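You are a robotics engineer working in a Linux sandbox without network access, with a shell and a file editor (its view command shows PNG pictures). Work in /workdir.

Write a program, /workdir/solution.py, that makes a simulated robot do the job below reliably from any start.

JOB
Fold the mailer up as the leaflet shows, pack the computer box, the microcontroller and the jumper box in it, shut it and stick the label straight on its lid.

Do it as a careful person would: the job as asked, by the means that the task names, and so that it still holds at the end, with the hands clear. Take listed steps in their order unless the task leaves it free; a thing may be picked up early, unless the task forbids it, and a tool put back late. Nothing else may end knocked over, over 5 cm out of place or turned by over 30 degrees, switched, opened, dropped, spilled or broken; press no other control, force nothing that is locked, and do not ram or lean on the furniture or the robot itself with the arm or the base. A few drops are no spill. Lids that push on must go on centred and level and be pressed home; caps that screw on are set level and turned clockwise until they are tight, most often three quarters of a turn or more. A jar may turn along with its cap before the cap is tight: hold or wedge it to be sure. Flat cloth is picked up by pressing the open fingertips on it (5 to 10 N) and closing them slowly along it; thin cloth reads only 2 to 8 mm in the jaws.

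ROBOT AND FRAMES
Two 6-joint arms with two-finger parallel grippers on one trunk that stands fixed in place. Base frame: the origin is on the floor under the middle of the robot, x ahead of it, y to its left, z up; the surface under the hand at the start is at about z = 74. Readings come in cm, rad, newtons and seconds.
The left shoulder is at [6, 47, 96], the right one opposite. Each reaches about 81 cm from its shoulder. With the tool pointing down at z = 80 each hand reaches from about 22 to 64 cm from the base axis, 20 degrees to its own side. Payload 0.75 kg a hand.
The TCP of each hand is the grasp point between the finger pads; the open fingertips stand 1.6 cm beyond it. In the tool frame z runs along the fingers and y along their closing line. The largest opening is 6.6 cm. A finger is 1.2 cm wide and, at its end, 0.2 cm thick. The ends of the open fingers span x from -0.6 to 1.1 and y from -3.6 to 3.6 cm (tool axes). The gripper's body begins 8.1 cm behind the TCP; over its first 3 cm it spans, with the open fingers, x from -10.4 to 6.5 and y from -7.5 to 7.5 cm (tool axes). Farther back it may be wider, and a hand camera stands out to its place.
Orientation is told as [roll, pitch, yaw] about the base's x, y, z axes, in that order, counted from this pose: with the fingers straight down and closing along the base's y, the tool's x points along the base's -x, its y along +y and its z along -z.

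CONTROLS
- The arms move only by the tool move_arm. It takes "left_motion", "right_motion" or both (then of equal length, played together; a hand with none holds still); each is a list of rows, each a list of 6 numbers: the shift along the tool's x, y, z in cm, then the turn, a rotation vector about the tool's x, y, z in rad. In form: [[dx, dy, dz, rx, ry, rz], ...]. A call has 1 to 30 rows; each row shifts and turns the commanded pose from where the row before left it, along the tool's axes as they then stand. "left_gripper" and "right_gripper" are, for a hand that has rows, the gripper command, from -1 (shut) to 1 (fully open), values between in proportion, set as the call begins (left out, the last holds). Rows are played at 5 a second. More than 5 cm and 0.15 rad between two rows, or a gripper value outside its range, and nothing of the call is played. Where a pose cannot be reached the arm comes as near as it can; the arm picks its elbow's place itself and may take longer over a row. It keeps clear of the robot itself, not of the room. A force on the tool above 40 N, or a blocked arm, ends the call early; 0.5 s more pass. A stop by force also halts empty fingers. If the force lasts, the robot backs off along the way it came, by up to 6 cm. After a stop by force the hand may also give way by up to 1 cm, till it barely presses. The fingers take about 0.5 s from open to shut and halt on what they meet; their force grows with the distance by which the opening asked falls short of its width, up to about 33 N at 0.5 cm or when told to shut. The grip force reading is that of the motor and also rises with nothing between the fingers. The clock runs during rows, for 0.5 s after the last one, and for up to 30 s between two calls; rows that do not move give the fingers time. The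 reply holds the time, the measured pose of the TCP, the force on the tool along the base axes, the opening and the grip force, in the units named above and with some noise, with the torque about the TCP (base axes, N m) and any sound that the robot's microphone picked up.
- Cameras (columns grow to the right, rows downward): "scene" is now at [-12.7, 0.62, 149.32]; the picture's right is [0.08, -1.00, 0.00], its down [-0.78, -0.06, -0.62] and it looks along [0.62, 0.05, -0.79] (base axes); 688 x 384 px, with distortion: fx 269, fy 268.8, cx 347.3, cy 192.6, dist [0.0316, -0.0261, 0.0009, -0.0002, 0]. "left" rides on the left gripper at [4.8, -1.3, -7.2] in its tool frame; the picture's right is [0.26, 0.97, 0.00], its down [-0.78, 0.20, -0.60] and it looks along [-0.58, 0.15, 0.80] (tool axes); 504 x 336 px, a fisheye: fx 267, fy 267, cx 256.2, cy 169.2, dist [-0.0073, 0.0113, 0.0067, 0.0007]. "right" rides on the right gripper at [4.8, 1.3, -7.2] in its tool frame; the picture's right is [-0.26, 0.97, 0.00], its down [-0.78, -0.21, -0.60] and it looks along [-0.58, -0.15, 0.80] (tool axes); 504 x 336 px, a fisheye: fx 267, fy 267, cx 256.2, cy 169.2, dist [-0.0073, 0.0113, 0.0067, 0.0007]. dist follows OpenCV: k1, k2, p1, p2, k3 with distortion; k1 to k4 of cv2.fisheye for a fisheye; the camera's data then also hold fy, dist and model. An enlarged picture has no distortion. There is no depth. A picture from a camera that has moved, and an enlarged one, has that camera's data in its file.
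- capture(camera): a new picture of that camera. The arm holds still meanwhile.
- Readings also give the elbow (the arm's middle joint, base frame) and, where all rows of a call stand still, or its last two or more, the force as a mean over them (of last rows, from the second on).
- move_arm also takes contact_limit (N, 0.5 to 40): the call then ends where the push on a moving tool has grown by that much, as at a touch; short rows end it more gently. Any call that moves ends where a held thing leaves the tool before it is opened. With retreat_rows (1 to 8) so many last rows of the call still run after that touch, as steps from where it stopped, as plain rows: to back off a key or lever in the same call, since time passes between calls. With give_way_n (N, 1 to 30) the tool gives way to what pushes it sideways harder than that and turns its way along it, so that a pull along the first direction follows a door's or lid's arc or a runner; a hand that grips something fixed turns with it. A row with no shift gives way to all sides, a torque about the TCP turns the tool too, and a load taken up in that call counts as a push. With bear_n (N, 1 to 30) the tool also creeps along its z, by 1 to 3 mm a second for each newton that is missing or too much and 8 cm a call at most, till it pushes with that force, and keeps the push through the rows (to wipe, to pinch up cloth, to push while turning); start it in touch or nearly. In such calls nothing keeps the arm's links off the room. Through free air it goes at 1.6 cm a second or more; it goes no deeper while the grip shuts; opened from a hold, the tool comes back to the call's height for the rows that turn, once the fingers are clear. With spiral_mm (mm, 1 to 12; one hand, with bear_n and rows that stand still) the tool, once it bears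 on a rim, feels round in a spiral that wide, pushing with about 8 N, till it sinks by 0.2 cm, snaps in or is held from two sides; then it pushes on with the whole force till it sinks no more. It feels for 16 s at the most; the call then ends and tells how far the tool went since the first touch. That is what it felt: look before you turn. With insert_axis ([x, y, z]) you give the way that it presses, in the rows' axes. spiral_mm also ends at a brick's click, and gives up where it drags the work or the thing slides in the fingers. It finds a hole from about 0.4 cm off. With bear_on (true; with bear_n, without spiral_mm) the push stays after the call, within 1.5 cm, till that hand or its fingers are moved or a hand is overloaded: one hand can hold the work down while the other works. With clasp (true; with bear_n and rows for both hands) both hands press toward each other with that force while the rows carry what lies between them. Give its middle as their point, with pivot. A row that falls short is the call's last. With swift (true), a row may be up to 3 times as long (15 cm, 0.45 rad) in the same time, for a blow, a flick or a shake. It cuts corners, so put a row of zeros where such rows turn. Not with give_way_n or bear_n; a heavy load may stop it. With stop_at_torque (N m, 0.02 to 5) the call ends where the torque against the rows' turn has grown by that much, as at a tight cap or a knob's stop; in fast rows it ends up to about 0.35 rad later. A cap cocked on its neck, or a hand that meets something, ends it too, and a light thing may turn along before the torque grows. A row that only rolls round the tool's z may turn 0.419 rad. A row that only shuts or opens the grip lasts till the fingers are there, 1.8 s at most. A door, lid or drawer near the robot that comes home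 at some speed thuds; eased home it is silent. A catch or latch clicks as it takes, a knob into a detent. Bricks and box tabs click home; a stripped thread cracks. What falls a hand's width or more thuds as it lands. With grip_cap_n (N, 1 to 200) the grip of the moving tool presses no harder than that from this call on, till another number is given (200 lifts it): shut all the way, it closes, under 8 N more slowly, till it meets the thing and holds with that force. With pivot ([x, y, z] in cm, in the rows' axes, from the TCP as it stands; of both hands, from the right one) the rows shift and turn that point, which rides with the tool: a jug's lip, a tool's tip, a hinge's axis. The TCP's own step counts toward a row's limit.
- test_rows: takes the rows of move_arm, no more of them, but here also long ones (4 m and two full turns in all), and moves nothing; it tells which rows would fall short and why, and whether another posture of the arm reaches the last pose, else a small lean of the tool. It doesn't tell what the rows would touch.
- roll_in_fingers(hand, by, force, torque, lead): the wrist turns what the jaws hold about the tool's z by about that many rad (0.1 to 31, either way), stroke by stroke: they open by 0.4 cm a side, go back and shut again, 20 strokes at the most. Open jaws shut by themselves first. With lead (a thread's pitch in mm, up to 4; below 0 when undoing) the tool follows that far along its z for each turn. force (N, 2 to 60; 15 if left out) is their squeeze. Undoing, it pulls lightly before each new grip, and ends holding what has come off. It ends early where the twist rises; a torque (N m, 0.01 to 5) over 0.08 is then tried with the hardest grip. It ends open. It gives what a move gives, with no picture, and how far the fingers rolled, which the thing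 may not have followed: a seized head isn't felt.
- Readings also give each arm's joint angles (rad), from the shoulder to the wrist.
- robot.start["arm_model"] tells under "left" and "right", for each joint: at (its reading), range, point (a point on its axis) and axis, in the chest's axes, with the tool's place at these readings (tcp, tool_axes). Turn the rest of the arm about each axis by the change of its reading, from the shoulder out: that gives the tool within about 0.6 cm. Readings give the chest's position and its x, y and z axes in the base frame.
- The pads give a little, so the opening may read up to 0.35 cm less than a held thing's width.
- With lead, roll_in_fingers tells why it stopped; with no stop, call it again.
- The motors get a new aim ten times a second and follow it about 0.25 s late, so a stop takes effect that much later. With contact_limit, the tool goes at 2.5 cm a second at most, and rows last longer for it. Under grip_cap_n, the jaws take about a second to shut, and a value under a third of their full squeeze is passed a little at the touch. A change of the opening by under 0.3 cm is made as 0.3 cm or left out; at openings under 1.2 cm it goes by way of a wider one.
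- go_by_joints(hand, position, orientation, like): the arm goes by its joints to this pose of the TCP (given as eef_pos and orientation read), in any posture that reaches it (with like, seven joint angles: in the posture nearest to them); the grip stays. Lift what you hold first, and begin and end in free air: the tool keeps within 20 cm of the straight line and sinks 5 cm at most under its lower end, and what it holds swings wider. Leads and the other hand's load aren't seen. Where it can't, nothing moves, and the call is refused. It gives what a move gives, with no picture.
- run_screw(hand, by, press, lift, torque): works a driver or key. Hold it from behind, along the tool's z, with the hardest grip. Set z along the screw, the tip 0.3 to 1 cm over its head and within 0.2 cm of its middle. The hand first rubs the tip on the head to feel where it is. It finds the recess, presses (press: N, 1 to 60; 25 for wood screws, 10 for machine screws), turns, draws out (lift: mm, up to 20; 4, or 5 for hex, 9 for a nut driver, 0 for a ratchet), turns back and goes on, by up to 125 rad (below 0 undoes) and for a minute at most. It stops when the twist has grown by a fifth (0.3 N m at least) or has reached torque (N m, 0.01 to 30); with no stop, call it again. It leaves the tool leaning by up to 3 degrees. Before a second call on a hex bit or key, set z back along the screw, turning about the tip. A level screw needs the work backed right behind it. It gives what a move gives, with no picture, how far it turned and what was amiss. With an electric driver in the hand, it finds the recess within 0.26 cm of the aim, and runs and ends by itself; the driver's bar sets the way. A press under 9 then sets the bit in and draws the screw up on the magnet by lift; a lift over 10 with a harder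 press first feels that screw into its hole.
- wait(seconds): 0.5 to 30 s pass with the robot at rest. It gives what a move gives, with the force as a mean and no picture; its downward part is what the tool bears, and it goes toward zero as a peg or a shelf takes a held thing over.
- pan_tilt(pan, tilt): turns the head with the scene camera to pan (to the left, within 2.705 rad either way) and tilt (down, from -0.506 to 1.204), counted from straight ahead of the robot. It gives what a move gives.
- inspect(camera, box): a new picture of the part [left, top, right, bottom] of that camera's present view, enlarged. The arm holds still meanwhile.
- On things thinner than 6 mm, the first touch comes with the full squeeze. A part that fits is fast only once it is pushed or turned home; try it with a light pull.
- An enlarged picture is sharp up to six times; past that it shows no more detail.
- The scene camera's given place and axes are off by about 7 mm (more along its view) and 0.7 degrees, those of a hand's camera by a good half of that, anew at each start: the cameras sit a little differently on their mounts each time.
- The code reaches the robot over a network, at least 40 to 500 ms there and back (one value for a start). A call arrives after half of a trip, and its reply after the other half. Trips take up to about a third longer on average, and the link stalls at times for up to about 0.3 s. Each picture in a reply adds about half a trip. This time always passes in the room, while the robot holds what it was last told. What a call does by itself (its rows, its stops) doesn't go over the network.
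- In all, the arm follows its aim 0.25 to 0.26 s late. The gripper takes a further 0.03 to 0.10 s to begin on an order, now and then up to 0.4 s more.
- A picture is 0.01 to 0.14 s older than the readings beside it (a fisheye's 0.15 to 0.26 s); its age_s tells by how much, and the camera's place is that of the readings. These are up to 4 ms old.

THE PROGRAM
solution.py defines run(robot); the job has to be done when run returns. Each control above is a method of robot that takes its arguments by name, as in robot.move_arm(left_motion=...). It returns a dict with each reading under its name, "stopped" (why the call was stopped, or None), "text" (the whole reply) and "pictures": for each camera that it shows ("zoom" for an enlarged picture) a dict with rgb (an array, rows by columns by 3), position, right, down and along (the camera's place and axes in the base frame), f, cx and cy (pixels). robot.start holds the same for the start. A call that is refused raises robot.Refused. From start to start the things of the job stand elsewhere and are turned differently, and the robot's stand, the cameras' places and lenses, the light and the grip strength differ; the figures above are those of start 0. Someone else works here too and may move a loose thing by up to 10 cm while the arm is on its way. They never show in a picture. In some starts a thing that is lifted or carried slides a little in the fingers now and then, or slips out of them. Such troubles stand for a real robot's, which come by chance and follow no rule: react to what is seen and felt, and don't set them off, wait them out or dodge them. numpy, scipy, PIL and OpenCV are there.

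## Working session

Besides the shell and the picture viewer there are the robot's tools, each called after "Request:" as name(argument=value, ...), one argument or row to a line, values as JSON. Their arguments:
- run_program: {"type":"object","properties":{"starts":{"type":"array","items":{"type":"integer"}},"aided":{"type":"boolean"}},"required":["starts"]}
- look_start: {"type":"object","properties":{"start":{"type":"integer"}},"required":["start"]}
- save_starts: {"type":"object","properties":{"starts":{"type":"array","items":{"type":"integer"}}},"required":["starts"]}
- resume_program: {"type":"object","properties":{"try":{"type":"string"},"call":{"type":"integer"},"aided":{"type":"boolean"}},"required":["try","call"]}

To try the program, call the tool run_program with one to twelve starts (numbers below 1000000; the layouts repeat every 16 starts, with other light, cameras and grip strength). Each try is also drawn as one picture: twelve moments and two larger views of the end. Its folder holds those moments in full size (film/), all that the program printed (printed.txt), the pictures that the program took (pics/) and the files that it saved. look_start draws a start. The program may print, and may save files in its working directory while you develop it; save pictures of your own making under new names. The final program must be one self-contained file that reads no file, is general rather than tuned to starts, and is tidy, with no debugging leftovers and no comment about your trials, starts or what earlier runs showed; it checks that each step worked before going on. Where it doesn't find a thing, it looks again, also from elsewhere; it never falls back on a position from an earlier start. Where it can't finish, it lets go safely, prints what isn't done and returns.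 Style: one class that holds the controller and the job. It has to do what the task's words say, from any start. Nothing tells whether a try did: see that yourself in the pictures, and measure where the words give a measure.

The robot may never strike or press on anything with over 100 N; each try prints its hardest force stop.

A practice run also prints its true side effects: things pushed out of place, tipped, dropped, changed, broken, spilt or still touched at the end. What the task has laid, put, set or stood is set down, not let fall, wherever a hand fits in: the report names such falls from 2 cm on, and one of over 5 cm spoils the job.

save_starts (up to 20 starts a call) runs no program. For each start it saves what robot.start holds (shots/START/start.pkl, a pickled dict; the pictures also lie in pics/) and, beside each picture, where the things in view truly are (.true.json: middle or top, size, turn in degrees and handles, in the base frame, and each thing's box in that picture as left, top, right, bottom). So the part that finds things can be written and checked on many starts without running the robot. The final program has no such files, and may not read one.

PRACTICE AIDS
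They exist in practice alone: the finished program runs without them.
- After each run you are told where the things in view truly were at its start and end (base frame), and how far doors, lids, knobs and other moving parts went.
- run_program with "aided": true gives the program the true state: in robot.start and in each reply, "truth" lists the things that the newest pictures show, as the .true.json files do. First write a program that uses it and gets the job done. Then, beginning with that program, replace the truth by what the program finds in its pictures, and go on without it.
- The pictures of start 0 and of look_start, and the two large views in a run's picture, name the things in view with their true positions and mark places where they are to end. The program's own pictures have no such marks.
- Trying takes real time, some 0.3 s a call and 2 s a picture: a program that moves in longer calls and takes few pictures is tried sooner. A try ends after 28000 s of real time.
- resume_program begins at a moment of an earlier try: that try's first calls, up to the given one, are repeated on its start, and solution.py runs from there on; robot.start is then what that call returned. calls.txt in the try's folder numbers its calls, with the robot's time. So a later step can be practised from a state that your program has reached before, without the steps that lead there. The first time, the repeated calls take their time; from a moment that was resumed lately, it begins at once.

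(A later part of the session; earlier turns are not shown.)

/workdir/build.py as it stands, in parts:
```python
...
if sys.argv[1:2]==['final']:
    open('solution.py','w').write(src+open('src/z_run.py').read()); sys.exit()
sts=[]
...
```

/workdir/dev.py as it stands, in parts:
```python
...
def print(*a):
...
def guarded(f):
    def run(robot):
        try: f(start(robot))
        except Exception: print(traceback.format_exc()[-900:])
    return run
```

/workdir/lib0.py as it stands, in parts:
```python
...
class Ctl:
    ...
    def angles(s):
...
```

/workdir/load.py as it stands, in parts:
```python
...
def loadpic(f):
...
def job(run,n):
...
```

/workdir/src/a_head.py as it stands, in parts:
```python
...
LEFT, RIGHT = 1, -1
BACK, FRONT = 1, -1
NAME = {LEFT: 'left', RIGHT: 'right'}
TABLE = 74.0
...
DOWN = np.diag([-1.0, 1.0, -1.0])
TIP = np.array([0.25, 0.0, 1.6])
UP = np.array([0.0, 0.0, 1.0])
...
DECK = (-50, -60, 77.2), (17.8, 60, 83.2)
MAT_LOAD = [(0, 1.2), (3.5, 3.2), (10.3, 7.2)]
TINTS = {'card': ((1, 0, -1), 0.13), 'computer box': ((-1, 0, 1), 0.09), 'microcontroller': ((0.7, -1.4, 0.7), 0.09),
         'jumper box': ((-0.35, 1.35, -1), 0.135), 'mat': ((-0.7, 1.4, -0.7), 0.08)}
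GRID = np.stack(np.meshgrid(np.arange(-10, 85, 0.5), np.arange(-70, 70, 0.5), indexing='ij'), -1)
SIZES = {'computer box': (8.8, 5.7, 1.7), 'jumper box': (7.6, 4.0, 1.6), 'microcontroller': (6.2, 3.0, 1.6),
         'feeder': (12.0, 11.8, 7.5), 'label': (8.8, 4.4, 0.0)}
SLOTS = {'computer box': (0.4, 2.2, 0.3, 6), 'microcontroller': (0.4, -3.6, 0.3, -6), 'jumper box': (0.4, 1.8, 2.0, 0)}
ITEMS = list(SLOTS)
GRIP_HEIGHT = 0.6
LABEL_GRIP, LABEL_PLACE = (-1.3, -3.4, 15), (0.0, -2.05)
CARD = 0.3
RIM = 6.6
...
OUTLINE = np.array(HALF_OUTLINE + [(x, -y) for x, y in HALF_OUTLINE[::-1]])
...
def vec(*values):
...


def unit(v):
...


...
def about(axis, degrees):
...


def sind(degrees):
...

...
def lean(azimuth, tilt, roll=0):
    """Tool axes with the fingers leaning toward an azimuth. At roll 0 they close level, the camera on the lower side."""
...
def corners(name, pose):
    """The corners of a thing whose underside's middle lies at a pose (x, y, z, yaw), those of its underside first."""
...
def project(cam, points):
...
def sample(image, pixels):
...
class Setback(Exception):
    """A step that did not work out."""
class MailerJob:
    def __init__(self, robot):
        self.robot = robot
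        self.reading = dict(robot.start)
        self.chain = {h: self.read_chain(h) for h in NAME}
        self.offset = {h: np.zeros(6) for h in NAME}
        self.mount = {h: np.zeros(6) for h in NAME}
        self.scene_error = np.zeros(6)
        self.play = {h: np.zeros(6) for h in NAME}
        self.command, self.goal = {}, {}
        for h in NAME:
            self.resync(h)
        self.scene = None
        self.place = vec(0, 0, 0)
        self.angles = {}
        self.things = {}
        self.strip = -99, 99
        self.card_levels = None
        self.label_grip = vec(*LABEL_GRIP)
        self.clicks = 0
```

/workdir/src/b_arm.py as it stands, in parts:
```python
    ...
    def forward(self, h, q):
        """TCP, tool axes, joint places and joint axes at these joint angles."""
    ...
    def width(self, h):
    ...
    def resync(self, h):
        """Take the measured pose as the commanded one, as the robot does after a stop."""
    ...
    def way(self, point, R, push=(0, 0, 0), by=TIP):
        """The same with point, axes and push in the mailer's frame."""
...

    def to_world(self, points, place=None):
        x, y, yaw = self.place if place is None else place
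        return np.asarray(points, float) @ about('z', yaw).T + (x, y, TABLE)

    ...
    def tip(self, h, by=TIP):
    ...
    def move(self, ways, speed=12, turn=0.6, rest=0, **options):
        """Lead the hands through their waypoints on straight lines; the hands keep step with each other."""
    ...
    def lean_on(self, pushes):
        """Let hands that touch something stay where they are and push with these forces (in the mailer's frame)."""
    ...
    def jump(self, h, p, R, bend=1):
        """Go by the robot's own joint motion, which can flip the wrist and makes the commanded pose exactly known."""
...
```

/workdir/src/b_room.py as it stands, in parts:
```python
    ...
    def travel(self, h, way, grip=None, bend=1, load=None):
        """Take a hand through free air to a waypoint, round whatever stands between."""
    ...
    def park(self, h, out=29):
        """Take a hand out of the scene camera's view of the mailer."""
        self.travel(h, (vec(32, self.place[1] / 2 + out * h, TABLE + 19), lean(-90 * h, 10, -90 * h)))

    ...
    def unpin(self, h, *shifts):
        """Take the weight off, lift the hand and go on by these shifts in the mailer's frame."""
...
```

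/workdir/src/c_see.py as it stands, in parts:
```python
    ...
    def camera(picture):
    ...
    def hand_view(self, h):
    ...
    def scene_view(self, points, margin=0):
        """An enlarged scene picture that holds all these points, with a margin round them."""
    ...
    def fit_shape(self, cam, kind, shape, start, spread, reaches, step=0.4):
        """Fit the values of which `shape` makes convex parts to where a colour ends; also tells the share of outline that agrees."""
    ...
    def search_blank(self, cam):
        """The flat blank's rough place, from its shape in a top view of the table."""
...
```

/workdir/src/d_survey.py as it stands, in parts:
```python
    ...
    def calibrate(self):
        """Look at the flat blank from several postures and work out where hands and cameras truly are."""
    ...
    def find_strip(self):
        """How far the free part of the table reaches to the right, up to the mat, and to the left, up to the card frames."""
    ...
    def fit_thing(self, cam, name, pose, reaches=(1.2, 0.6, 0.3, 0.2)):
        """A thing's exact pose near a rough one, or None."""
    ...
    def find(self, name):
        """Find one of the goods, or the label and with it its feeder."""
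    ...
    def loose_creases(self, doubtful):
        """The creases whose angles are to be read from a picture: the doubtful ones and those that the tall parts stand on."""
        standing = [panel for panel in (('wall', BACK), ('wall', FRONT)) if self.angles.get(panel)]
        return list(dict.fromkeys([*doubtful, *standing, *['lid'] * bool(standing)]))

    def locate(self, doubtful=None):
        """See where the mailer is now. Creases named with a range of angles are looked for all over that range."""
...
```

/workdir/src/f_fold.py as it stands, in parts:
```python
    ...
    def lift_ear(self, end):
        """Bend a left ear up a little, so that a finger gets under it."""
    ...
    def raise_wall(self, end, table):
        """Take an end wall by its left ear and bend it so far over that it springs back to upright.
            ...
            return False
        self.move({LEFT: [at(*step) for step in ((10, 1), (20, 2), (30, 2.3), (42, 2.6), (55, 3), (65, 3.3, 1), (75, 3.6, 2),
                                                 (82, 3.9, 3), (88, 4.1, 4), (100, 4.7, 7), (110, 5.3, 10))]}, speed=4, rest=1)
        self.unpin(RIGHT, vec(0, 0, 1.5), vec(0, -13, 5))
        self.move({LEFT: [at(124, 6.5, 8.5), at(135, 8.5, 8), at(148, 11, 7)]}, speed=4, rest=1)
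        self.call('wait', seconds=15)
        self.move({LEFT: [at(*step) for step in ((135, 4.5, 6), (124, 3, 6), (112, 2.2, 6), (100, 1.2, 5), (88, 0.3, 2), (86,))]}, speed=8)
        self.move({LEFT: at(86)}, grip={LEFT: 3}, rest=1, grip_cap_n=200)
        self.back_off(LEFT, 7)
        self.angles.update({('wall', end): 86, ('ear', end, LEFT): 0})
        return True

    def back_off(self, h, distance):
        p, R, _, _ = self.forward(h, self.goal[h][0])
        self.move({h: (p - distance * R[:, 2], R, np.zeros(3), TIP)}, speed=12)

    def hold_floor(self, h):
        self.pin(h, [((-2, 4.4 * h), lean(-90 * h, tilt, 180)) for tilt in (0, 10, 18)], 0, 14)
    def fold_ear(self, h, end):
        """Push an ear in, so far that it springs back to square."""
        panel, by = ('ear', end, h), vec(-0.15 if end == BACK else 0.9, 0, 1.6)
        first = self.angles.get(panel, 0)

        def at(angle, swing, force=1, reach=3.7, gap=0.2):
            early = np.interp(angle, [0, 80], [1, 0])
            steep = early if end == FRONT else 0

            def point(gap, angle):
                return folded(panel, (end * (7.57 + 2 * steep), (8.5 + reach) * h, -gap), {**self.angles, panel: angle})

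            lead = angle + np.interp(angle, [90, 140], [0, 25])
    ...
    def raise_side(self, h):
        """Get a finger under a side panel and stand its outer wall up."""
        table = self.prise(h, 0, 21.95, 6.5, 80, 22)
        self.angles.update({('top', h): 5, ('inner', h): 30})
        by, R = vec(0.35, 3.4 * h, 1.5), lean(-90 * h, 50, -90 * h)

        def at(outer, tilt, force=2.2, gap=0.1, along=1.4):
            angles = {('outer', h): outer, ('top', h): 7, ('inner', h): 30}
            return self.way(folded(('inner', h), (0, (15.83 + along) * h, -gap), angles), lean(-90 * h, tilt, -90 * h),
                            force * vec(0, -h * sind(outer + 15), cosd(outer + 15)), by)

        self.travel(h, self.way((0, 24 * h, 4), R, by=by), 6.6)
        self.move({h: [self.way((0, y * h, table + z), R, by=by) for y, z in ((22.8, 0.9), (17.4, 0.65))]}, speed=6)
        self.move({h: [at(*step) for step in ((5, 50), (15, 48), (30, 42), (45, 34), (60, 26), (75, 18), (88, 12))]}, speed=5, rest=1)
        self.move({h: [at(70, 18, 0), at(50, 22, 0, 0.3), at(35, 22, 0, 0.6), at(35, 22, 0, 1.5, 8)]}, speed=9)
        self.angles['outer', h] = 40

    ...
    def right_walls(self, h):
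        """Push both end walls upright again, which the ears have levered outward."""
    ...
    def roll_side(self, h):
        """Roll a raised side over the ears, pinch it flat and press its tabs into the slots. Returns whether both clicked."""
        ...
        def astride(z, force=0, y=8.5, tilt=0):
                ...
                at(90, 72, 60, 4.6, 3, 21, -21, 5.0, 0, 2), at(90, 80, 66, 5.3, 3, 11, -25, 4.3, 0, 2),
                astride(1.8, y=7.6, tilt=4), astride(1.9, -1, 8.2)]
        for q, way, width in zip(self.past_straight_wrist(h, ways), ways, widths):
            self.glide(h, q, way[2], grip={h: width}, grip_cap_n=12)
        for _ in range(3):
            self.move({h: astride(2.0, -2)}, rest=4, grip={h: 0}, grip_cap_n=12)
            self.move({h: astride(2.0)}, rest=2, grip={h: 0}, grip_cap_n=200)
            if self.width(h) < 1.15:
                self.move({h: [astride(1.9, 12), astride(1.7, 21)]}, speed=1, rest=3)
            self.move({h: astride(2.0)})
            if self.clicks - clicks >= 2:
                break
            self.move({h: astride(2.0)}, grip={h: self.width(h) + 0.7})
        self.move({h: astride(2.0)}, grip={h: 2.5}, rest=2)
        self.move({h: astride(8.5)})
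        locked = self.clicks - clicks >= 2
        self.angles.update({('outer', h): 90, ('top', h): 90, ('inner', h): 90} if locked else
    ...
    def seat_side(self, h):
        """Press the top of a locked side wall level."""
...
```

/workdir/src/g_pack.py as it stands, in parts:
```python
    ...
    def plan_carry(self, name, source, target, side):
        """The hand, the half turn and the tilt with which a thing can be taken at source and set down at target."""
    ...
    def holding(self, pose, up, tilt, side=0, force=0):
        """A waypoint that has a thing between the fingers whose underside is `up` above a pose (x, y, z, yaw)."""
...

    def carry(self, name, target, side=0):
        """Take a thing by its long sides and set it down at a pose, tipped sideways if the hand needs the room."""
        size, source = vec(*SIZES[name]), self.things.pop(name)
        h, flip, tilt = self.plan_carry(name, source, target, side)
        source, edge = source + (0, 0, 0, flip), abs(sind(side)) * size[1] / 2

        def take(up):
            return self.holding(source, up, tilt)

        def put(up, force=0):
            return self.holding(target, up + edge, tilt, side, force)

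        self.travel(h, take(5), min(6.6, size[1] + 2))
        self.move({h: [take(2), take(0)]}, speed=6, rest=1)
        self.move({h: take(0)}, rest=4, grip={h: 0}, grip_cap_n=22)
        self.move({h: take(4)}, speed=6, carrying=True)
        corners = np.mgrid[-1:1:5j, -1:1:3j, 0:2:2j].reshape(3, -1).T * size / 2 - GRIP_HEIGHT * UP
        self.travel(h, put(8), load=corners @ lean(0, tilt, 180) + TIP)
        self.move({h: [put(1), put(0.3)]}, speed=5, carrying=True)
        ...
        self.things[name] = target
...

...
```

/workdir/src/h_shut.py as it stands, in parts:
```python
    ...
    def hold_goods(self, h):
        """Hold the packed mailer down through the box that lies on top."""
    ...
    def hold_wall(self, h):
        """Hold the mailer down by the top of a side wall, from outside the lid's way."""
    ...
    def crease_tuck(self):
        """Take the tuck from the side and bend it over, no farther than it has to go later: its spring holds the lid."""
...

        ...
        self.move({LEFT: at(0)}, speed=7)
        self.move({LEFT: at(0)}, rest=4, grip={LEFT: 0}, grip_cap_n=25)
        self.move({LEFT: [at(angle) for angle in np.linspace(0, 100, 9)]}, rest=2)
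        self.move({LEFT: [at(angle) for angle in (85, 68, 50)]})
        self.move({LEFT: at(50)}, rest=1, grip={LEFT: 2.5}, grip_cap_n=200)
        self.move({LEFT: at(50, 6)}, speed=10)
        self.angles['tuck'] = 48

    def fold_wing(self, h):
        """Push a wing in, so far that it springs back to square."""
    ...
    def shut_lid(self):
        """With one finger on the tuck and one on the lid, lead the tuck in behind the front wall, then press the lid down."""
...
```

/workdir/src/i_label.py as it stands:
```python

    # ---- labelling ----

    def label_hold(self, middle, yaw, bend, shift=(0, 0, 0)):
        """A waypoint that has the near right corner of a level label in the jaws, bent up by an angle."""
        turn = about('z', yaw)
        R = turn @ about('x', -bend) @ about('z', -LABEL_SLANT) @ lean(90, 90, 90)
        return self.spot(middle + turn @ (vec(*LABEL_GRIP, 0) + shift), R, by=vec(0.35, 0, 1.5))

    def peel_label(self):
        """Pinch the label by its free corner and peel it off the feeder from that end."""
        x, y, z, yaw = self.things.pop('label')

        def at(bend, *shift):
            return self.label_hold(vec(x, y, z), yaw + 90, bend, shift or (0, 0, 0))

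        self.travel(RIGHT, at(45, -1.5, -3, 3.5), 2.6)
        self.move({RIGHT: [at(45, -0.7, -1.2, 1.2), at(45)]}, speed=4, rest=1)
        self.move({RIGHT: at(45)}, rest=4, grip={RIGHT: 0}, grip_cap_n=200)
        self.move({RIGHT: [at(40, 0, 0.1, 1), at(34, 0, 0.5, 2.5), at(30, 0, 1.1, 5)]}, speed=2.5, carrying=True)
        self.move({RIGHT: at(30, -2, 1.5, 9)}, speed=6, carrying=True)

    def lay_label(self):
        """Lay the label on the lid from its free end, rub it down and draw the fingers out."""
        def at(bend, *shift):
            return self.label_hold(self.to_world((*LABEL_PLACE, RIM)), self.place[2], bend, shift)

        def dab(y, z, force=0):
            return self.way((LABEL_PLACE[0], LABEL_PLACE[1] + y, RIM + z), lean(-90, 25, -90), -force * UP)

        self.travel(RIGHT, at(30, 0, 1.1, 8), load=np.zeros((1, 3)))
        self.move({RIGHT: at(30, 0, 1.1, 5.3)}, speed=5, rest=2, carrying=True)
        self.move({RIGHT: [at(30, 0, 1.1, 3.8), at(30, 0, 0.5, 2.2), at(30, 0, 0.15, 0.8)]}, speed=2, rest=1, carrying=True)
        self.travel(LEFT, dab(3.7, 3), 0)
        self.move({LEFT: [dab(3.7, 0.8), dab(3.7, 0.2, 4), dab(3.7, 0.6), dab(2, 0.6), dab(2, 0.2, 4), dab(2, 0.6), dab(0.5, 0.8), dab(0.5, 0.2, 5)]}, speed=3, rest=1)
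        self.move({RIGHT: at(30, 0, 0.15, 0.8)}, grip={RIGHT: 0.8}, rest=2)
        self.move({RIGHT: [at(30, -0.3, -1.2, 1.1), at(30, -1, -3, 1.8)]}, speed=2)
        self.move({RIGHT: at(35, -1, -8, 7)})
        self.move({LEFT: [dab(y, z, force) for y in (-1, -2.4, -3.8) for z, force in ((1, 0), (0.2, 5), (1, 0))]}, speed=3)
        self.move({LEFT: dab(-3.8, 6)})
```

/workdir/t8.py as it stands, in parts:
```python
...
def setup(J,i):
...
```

View /workdir/tmp/b.png

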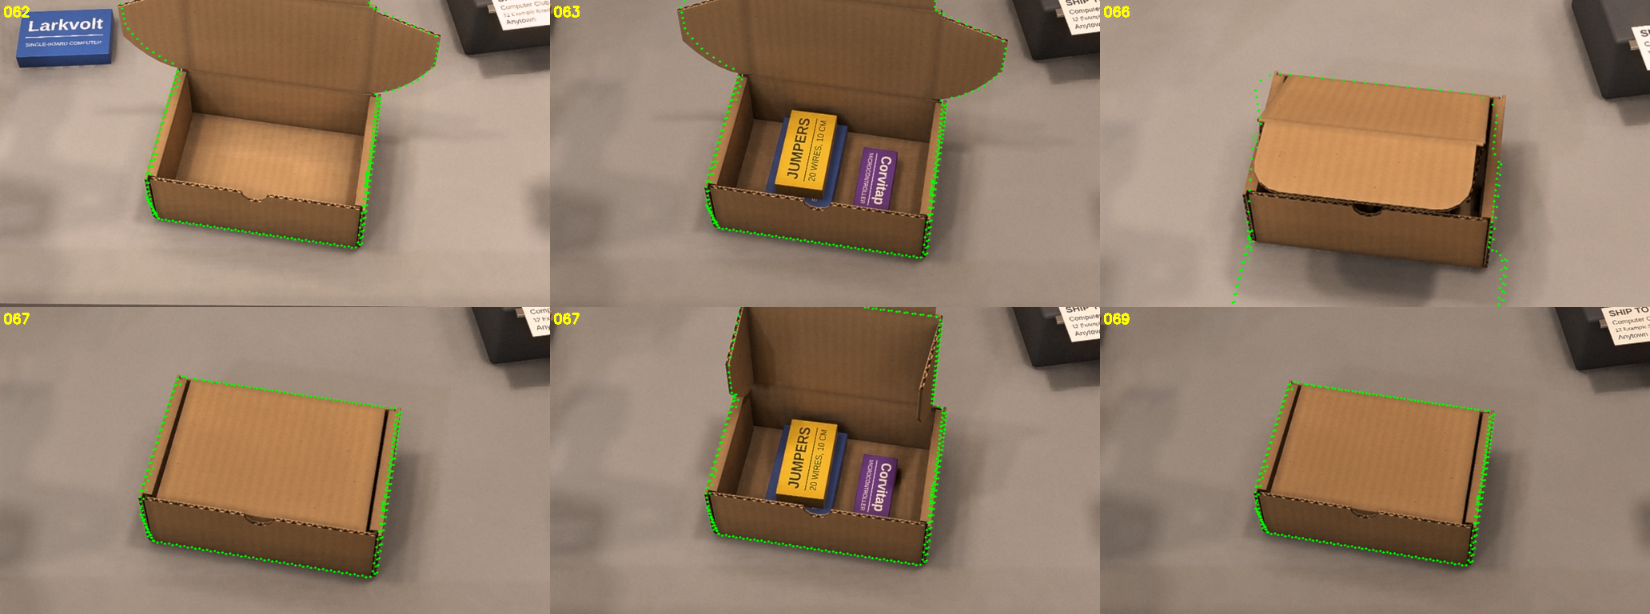

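```bash
cd /workdir && python3 - <<'E'
def sub(f,a,b):
    s=open(f).read(); assert a in s,a; open(f,'w').write(s.replace(a,b))
sub('src/d_survey.py',"""        standing = [panel for panel in (('wall', BACK), ('wall', FRONT)) if self.angles.get(panel)]
        return list(dict.fromkeys([*doubtful, *standing, *['lid'] * bool(standing)]))""",
"""        return list(dict.fromkeys([*doubtful, *([('wall', BACK), 'lid'] if self.angles.get(('wall', BACK)) else [])]))""")
sub('src/b_room.py',"""        self.travel(h, (vec(32, self.place[1] / 2 + out * h, TABLE + 19), lean(-90 * h, 10, -90 * h)))""",
"""        p = vec(32, self.place[1] / 2 + out * h, TABLE + 19)
        if np.linalg.norm(self.pose(h)[0] - p) > 3:
            self.travel(h, (p, lean(-90 * h, 10, -90 * h)))""")
sub('src/a_head.py',"        self.place = vec(0, 0, 0)\n","        self.place, self.work_place = vec(0, 0, 0), None\n")
sub('src/f_fold.py',"""self.way((0, 24 * h, 4), R, by=by), 6.6)""","""self.way((0, 24 * h, 4.5), R, by=by), 6.6)""")
sub('src/f_fold.py',"((22.8, 0.9), (17.4, 0.65))","((23.2, 1.9), (21.5, 0.9), (17.4, 0.65))")
sub('src/f_fold.py',"astride(1.7, 21)","astride(1.7, 19)")
sub('src/f_fold.py',"        first = self.angles.get(panel, 0)\n","        first = min(self.angles.get(panel, 0) - 5, 40)\n")
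open('src/e_place.py','w').write('''
    # ---- making room ----

    def choose_work_place(self):
        """Where the flat mailer leaves the hands room between the feeder, the frames and the robot."""
        x, y = self.things['label'][:2]
        self.work_place = vec(np.interp(x, [42, 47], [33.4, 34.2]), np.clip(min(y + 27.5, self.strip[1] - 25.3), -6, 12.5), -6)

    @staticmethod
    def distances(outlines):
        """A top view that tells each cell's distance from the nearest of these outlines."""
        free = np.ones(GRID.shape[:2], np.uint8)
        for outline in outlines:
            cv2.fillPoly(free, [np.int32(np.round(2 * (outline[:, :2] - GRID[0, 0])))[:, ::-1]], 0)
        return cv2.distanceTransform(free, cv2.DIST_L2, 5) / 2

    def parking_spot(self, name):
        """Where to put one of the goods that lies in the way of the folding; None if it can stay."""
        def gap(distances, pose, grow=0):
            points = np.mgrid[-1:1:7j, -1:1:5j, 0:1].reshape(3, -1).T * (vec(*SIZES[name]) / 2 + (0, grow, 0))
            cells = 2 * ((points @ about('z', pose[3]).T + pose[:3])[:, :2] - GRID[0, 0])
            return sample(distances, cells[:, ::-1]).min()

        blank, here = np.c_[OUTLINE, 0 * OUTLINE[:, 0]], self.things[name]
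        swept = [self.to_world(blank, place) for place in np.linspace(self.place, self.work_place, 5)]
        busy = swept[1:] + [self.to_world([(x0, y0, 0), (x1, y0, 0), (x1, y1, 0), (x0, y1, 0)], self.work_place)
                            for x0, x1, y0, y1 in HAND_ROOM]
        if gap(self.distances(busy), here) > 0.4:
            return None
        right, left = self.strip
        walls = [np.array([(x0, y0), (x1, y0), (x1, y1), (x0, y1)]) for x0, x1, y0, y1 in
                 ((0, 84, -69, max(right, -69)), (0, 53, min(left, 69), 69), (0, 22.5, -69, 69), (self.things['label'][0] + 20.5, 84, -69, 69))]
        busy, others = self.distances(busy + swept[:1]), self.distances(walls + [corners(*t)[:4] for t in self.things.items() if t[0] != name])
        spots = [vec(here[0] + x, here[1] + y, TABLE, yaw) for x in range(-16, 17) for y in range(-16, 17)
                 for yaw in (here[3], self.work_place[2], self.work_place[2] - 90 * np.sign(here[1] - self.place[1]))]
        spots.sort(key=lambda spot: np.linalg.norm(spot[:2] - here[:2]) + 1.5 * (spot[3] != here[3]))
        return next((spot for spot in spots if gap(busy, spot) > 1.2 and gap(others, spot, 1.2) > 0.7), None)

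    def shift_mailer(self):
        """Slide the mailer to the work place, one hand pressing on each of its sides."""
        start = self.place

        def at(h, up, force=0):
            if self.angles.get(('top', h), 0) > 75:
                return self.way((-0.5, 7.9 * h, RIM + 0.3 + up), lean(-90 * h, 50, -90 * h), -force * UP)
            return self.way((np.clip(32 - start[0], 0, 4), 11.5 * h, CARD + 0.2 + up), lean(-90 * h, 30, -90 * h), -force * UP)

        for h in NAME:
            self.travel(h, at(h, 4), 0)
        self.move({h: [at(h, 1), at(h, 0, 3), at(h, 0, 6)] for h in NAME}, speed=5, rest=1)
        ways = {h: [] for h in NAME}
        for self.place in np.linspace(start, self.work_place + np.r_[0.4 * unit(self.work_place[:2] - start[:2]), 0], 5)[1:]:
            for h in NAME:
                ways[h].append(at(h, 0, 6))
        self.move(ways, speed=4, rest=2)
        self.move({h: [at(h, 0), at(h, 4)] for h in NAME})

    def settle(self, doubtful=None, slack=1):
        """Take the hands away, look at the mailer and slide it back to the work place if it has strayed."""
        for attempt in range(4):
            for h in NAME:
                self.park(h)
            self.locate(doubtful)
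            if attempt == 3 or (np.abs(self.place - self.work_place) < slack * vec(0.9, 1.3, 3)).all():
                return
            self.shift_mailer()
''')
sub('src/a_head.py',"MAT_LOAD =","HAND_ROOM = [(-10, 12.3, 8, 17.8), (-8, 8.5, 8, 25), (-7.5, 7.5, -25.3, -8), (-9.5, 10, -17, -8)]\nMAT_LOAD =")

s=open('src/g_pack.py').read()
a=s.index("    def carry(")
s=s[:a]+'''    def carry(self, name, target, side=0, height=8):
        """Take a thing by its long sides and set it down at a pose, tipped sideways if the hand needs the room."""
        size, source = vec(*SIZES[name]), self.things.pop(name)
        h, flip, tilt = self.plan_carry(name, source, target, side)
        edge = abs(sind(side)) * size[1] / 2

        def take(up):
            return self.holding(source + (0, 0, 0, flip), up, tilt)

        def put(up, force=0):
            return self.holding(target, up + edge, tilt, side, force)

        def check():
            if abs(self.width(h) - size[1] + 0.12) > 0.5:
                self.move({h: self.goal_way(h)}, rest=2, grip={h: 6.6}, grip_cap_n=200)
                self.move({h: self.goal_way(h, 6 * UP)})
                raise Setback(f'the {name} is not in the hand')

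        self.travel(h, take(5), min(6.6, size[1] + 2))
        source = self.fit_thing(self.hand_view(h), name, source)
        if source is None:
            raise Setback(f'the {name} is no longer where it was')
        self.move({h: [take(2), take(0)]}, speed=6, rest=1)
        self.move({h: take(0)}, rest=4, grip={h: 0}, grip_cap_n=22)
        check()
        self.move({h: take(min(height, 4))}, speed=6, carrying=True)
        check()
        load = np.mgrid[-1:1:5j, -1:1:3j, 0:2:2j].reshape(3, -1).T * size / 2 - GRIP_HEIGHT * UP
        self.travel(h, put(height), load=load @ lean(0, tilt, 180) + TIP)
        check()
        self.move({h: [put(1), put(0.3)]}, speed=5, carrying=True)
        self.move({h: put(0, 1)}, speed=2, rest=1, carrying=True)
        self.move({h: put(0)}, rest=2, grip={h: size[1] + 0.6}, grip_cap_n=200)
        self.move({h: [put(2), put(height + 1)]}, speed=8)

    def is_packed(self, name):
        """Whether enough of a thing's colour shows in the mailer's opening."""
        rim = self.to_world([(x, y, RIM) for x, y in ((5.5, 8), (-5.5, 8), (-5.5, -8), (5.5, -8))])
        cam = self.scene_view(rim, 3)
        tint, lit = self.tint(cam, name)
        opening = cv2.fillPoly(np.zeros(tint.shape, np.uint8), [np.int32(project(cam, rim))], 1) > 0
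        share = ((tint > TINTS[name][1]) * lit)[opening].mean()
        return share * 11 * 16 > 0.3 * SIZES[name][0] * SIZES[name][1]
'''
open('src/g_pack.py','w').write(s)
sub('src/f_fold.py','''    def back_off(self, h, distance):
        p, R, _, _ = self.forward(h, self.goal[h][0])
        self.move({h: (p - distance * R[:, 2], R, np.zeros(3), TIP)}, speed=12)

''','')
sub('src/f_fold.py',"        self.back_off(LEFT, 7)\n","        self.move({LEFT: self.goal_way(LEFT, -7 * at(86)[1][:, 2])})\n")
sub('src/b_arm.py',"    def to_world(",'''    def goal_way(self, h, shift=0):
        """A waypoint where a hand was last sent, or beside that."""
        p, R, _, _ = self.forward(h, self.goal[h][0])
        return p + shift, R, np.zeros(3), TIP

    def to_world(''')
sub('src/h_shut.py',"""        self.move({LEFT: at(0)}, rest=4, grip={LEFT: 0}, grip_cap_n=25)
""","""        self.move({LEFT: at(0)}, rest=4, grip={LEFT: 0}, grip_cap_n=25)
        if self.width(LEFT) < 0.08:
            self.move({LEFT: [at(0), at(0), at(0, 6)]}, grip={LEFT: 4}, grip_cap_n=200)
            raise Setback('the tuck is not in the hand')
""")

open('src/i_label.py','w').write('''
    # ---- labelling ----

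    def label_hold(self, middle, yaw, bend, shift=(0, 0, 0)):
        """A waypoint that has the near right corner of a level label in the jaws, bent up by an angle."""
        (x, y, slant), turn = self.label_grip, about('z', yaw)
        R = turn @ about('x', -bend) @ about('z', -slant) @ lean(90, 90, 90)
        return self.spot(middle + turn @ (vec(x, y, 0) + shift), R, by=vec(0.35, 0, 1.5))

    def peel_label(self):
        """Pinch the label by its free corner and peel it off the feeder from that end."""
        pose, self.label_grip = self.things.pop('label'), vec(*LABEL_GRIP)

        def at(bend, *shift):
            return self.label_hold(pose[:3], pose[3] + 90, bend, shift or (0, 0, 0))

        self.travel(RIGHT, at(45, -1.5, -3, 3.5), 2.6)
        pose = self.fit_thing(self.hand_view(RIGHT), 'label', pose)
        if pose is None:
            raise Setback('the label is no longer where it was')
        self.move({RIGHT: [at(45, -0.7, -1.2, 1.2), at(45)]}, speed=4, rest=1)
        self.move({RIGHT: at(45)}, rest=4, grip={RIGHT: 0}, grip_cap_n=200)
        self.move({RIGHT: [at(40, 0, 0.1, 1), at(34, 0, 0.5, 2.5), at(30, 0, 1.1, 5)]}, speed=2.5, carrying=True)
        self.move({RIGHT: at(30, -2, 1.5, 9)}, speed=6, carrying=True)

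    def see_held_label(self):
        """Measure how the label sits in the jaws. Returns whether it is there."""
        p, R = self.pose(RIGHT)
        pinch, jaws = p + R @ vec(0.35, 0, 1.5), R @ lean(90, 90, 90).T

        def shape(v):
            flat = corners('label', vec(-v[0], -v[1], 0, 90))[:4]
            return [pinch + flat @ (jaws @ about('z', v[2]) @ about('x', -v[3])).T]

        start = np.r_[self.label_grip, 6]
        cam = self.scene_view(shape(start)[0], 3)
        fits = [self.fit_shape(cam, 'label', shape, start + (0, 0, turn, 0), vec(0.5, 0.5, 10, 3), (1, 0.5, 0.25, 0.2), 0.2)
                for turn in (-12, -4, 4)]
        values, share = max(fits, key=lambda fit: fit[1])
        if share > 0.5:
            self.label_grip = values[:3]
        return share > 0.5

    def lay_label(self):
        """Lay the label on the lid from its free end, press it down and draw the fingers out."""
        def at(*shift):
            return self.label_hold(self.to_world((*LABEL_PLACE, RIM - 0.15)), self.place[2], 30, shift)

        def dabs(*places):
            return [self.way((LABEL_PLACE[0], LABEL_PLACE[1] + y, RIM + z), lean(-90, 25, -90), -force * UP)
                    for y in places for z, force in ((0.8, 0), (0, 5), (0, 5), (0.8, 0))]

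        self.travel(RIGHT, at(0, 1.1, 9), load=np.zeros((1, 3)))
        self.move({RIGHT: at(0, 1.1, 6)}, speed=5, rest=2, carrying=True)
        if not self.see_held_label():
            self.move({RIGHT: at(0, -4, 9)}, grip={RIGHT: 2.6})
            raise Setback('the label is not in the hand')
        self.move({RIGHT: at(0, 1.2, 5.6)}, speed=3, rest=2, carrying=True)
        self.move({RIGHT: [at(0, 1.2, 4), at(0, 0.6, 2.4), at(0, 0.15, 0.9)]}, speed=2, rest=1, carrying=True)
        self.travel(LEFT, (dabs(3.7)[0][0] + 3 * UP, dabs(3.7)[0][1]), 0)
        self.move({LEFT: dabs(3.7, 2.2, 0.7)[:-1]}, speed=3)
        self.move({RIGHT: at(0, 0.15, 0.9)}, grip={RIGHT: 0.8}, rest=2)
        self.move({RIGHT: [at(-0.3, -1.2, 1.2), at(-1, -3, 1.9)]}, speed=2)
        self.move({RIGHT: at(-1, -8, 8)})
        self.move({LEFT: dabs(0.7, -0.8, -2.3, -3.7)[3:]}, speed=3)
        self.move({LEFT: self.goal_way(LEFT, 5 * UP)})

    def label_is_on(self):
        """Whether the label shows flat and straight on the lid."""
        pose = vec(*self.to_world((*LABEL_PLACE, RIM - 0.15)), self.place[2] + 90)
        found = self.fit_thing(self.scene_view(corners('label', pose), 4), 'label', pose)
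        return found is not None and abs(found[3] - pose[3]) < 8
''')

open('src/j_job.py','w').write('''
    # ---- the job ----

    def persist(self, step, *arguments, tries=3):
        """Do a step, and after a setback clear the hands and do it again."""
        for attempt in range(tries):
            try:
                return step(*arguments)
            except (Setback, self.robot.Refused) as trouble:
                print(f'setback: {trouble}')
                if attempt == tries - 1:
                    raise
                self.clear_hands()

    def clear_hands(self):
        """Let go of whatever the hands pinch or press on and take them away."""
        for h in NAME:
            try:
                self.lean_on({h: 0 * UP})
                self.move({h: self.goal_way(h)}, rest=2, grip={h: min(6.6, self.width(h) + 1.2)}, grip_cap_n=200)
                if self.tip(h)[2] < 15:
                    self.move({h: self.goal_way(h, 3 * UP - 4 * self.pose(h)[1][:, 2])})
            except (Setback, self.robot.Refused):
                self.resync(h)
            try:
                self.park(h)
            except (Setback, self.robot.Refused):
                self.jump(h, vec(30, 30 * h, 100), DOWN)

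    def survey(self):
        self.calibrate()
        for h in NAME:
            self.park(h)
        for name in ITEMS + ['label']:
            self.find(name)
        self.find_strip()
        self.choose_work_place()

    def move_aside(self, name):
        if self.parking_spot(name) is not None or name not in self.things:
            self.find(name)
            spot = self.parking_spot(name)
            if spot is not None:
                self.carry(name, spot, height=2.8)
                for h in NAME:
                    self.park(h)
                self.find(name)

    def stand_wall(self, end):
        ear, wall = ('ear', end, LEFT), ('wall', end)
        for lifted in (end, -end):
            if not self.angles.get(('wall', lifted)) and self.angles.get(('ear', lifted, LEFT), 0) < 9:
                self.settle()
                self.table[lifted] = self.lift_ear(lifted)
        self.settle({ear: (0, 40)})
        if not self.angles.get(wall) and not self.raise_wall(end, self.table[end]):
            self.angles[ear] = 0
            raise Setback('the fingers missed an ear')
        self.settle({wall: (0, 100), ear: (-30, 30)}, slack=9)
        if self.angles[wall] < 60:
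            self.angles.update({wall: 0, ear: 0})
            raise Setback('an end wall did not stay up')

    def fold_side(self, h):
        ears = [('ear', end, h) for end in (BACK, FRONT)]
        self.settle({ear: (-25, 100) for ear in ears} if self.angles.get(('outer', h), 0) < 20 else None)
        self.hold_floor(-h)
        for attempt in range(3):
            for ear in ears:
                if self.angles.get(ear, 0) < 65:
                    self.fold_ear(h, ear[1])
            if self.angles.get(('outer', h), 0) < 20:
                self.park(h)
                self.locate({ear: (0, 100) for ear in ears})
            if min(self.angles[ear] for ear in ears) > 65:
                break
        self.angles.update(dict.fromkeys(ears, 90))
        if self.angles.get(('outer', h), 0) < 20:
            self.raise_side(h)
            self.park(h)
            self.locate({('outer', h): (0, 60), ('inner', h): (0, 60)})
            if self.angles['outer', h] < 20:
                raise Setback('a side panel did not come up')
        self.right_walls(h)
        if not self.roll_side(h):
            raise Setback('the tabs of a side did not click into their slots')
        self.seat_side(h)
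        self.angles['wall', FRONT] = 89
        self.park(h)
        self.unpin(-h, 10 * UP)

    def pack(self, name):
        self.settle(slack=2.5)
        if name not in self.things and self.is_packed(name):
            return
        self.find(name)
        x, y, z, side = SLOTS[name]
        self.carry(name, vec(*self.to_world((x, y, z)), self.place[2]), side)
        self.settle(slack=9)
        if not self.is_packed(name):
            raise Setback(f'the {name} is not in the mailer')

    def turn_wing_in(self, h):
        self.settle(slack=1.5)
        self.hold_goods(-h)
        self.fold_wing(h)
        self.park(h)
        self.unpin(-h, 7 * UP)
        self.settle({('wing', h): (0, 100)}, slack=9)
        if self.angles['wing', h] < 75:
            raise Setback('a wing did not stay in')

    def shut(self):
        self.settle(slack=1.5)
        self.hold_wall(RIGHT)
        self.locate()
        if self.angles.get('tuck', 0) < 20:
            self.crease_tuck()
        self.shut_lid()
        self.park(LEFT)
        self.unpin(RIGHT)
        self.settle({'lid': (20, 92), 'tuck': (20, 95)}, slack=9)
        if self.angles['lid'] < 82 or self.angles['tuck'] < 70:
            raise Setback('the lid did not stay shut')

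    def stick_label(self):
        self.settle(slack=2.5)
        self.find('label')
        self.peel_label()
        self.locate()
        self.lay_label()
        self.settle(slack=9)

    def steps(self):
        """The job's steps in order: what each achieves, the method and its arguments."""
        return [('finding the things', self.survey),
                *[(f'moving the {name} out of the way', self.move_aside, name) for name in ITEMS[::-1]],
                ('standing the back wall up', self.stand_wall, BACK), ('standing the front wall up', self.stand_wall, FRONT),
                *[(f'folding the {NAME[h]} side', self.fold_side, h) for h in NAME],
                *[(f'packing the {name}', self.pack, name) for name in ITEMS],
                *[(f'folding the {NAME[h]} wing', self.turn_wing_in, h) for h in NAME],
                ('shutting the lid', self.shut), ('sticking the label on', self.stick_label)]

    def run(self):
        steps = self.steps()
        for index, (_, step, *arguments) in enumerate(steps):
            try:
                self.persist(step, *arguments)
            except (Setback, self.robot.Refused):
                self.clear_hands()
                print('Not done:', '; '.join(what for what, *_ in steps[index:]))
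                return
        print('The job is done.' if self.label_is_on() else 'Not done: the label does not show straight on the lid.')
''')
sub('src/j_job.py',"if self.parking_spot(name) is not None or name not in self.things:","if name not in self.things or self.parking_spot(name) is not None:")
sub('src/a_head.py',"        self.things = {}\n","        self.things = {}\n        self.table = {}\n")
open('src/z_run.py','w').write('''

def run(robot):
    MailerJob(robot).run()
''')
E
cat > t22.py <<'E'
from t8 import *
J=job('062_start3',294); J.scene_error=np.zeros(6); J.angles={}; im=np.full((4*250,4*300,3),255,np.uint8)
for i in range(16):
    T=setup(J,i); cam=MailerJob.camera(loadpic(f'shots/{i}/pics/000_scene.png')); J.wide_view=lambda:cam; J.strip=(-99,99)
    J.place=J.search_blank(cam); J.find_strip(); J.choose_work_place(); out=[J.work_place]; L=J.things['label']
    t=im[i//4*250:i//4*250+250,i%4*300:i%4*300+300]; P=lambda p: np.c_[(L[1]+58-p[:,1])*300/70.3,(72-p[:,0])*250/58].round().astype(np.int32)
    t=t.copy()
    for k,v in J.things.items(): cv2.polylines(t,[P(corners(k,v)[:4])],True,(0,0,0),1)
    for pl,col in ((J.place,(150,150,150)),(J.work_place,(255,0,0))): cv2.polylines(t,[P(J.to_world(np.c_[OUTLINE,0*OUTLINE[:,0]],pl))],True,col,1)
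    for y in J.strip: cv2.polylines(t,[P(np.array([(25,y),(53,y)]))],True,(0,160,0),2)
    for k in ITEMS[::-1]:
        t0=time.time(); s=J.parking_spot(k)
        if s is not None:
            src=J.things.pop(k)
            try: pl=J.plan_carry(k,src,s,0)
            except Setback as e: pl=e
            J.things[k]=s; out.append(f'{k[:4]} {(s-src)[[0,1,3]].round()} {pl} {time.time()-t0:.1f}s'); cv2.polylines(t,[P(corners(k,s)[:4])],True,(0,0,255),2)
    im[i//4*250:i//4*250+250,i%4*300:i%4*300+300]=t; print(i,*out)
cv2.imwrite('tmp/b.png',im)
E
OMP_NUM_THREADS=1 python3 t22.py
```

```text
0 [33.4 -1.3 -6. ]
1 [34.2 -6.  -6. ] micr [  1.  -1. 111.] (-1, 0, 16) 0.0s comp [12. -4.  0.] the computer box is out of reach 0.1s
2 [33.43  8.2  -6.  ] comp [ 9. -3. 77.] (1, 0, 16) 0.1s
3 [34.2  4.2 -6. ] comp [4. 0. 0.] (1, 0, 16) 0.0s
4 [33.51  7.2  -6.  ] micr [ -4. -10.   0.] (-1, 0, 16) 0.1s
5 [33.4  9.1 -6. ] micr [   0.   -2. -128.] (-1, 180, 16) 0.1s
6 [34.2  3.7 -6. ] micr [   0.   -5. -133.] (-1, 180, 16) 0.1s comp [10. 12.  0.] (1, 0, 16) 0.1s
7 [33.4  8.7 -6. ]
8 [33.4 -1.3 -6. ] micr [ 1. -2.  0.] (-1, 0, 22) 0.1s comp [4. 3. 0.] (1, 0, 16) 0.0s
9 [34.2  8.2 -6. ] micr [-1. -9.  0.] (-1, 0, 16) 0.1s comp [1. 1. 0.] (1, 0, 16) 0.0s
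10 [33.67 10.1  -6.  ]
11 [33.61  8.2  -6.  ] micr [ 0. -7.  0.] (-1, 0, 16) 0.1s
12 [33.64 -6.   -6.  ] comp [14.  6.  0.] (1, 0, 16) 0.1s
13 [34.2  8.2 -6. ] micr [ 4. -1. 67.] (-1, 0, 16) 0.1s comp [1. 0. 0.] (1, 0, 16) 0.1s
14 [33.4 12.5 -6. ]
15 [34.07  4.7  -6.  ] comp [11. 11.  0.] (1, 0, 16) 0.2s
```

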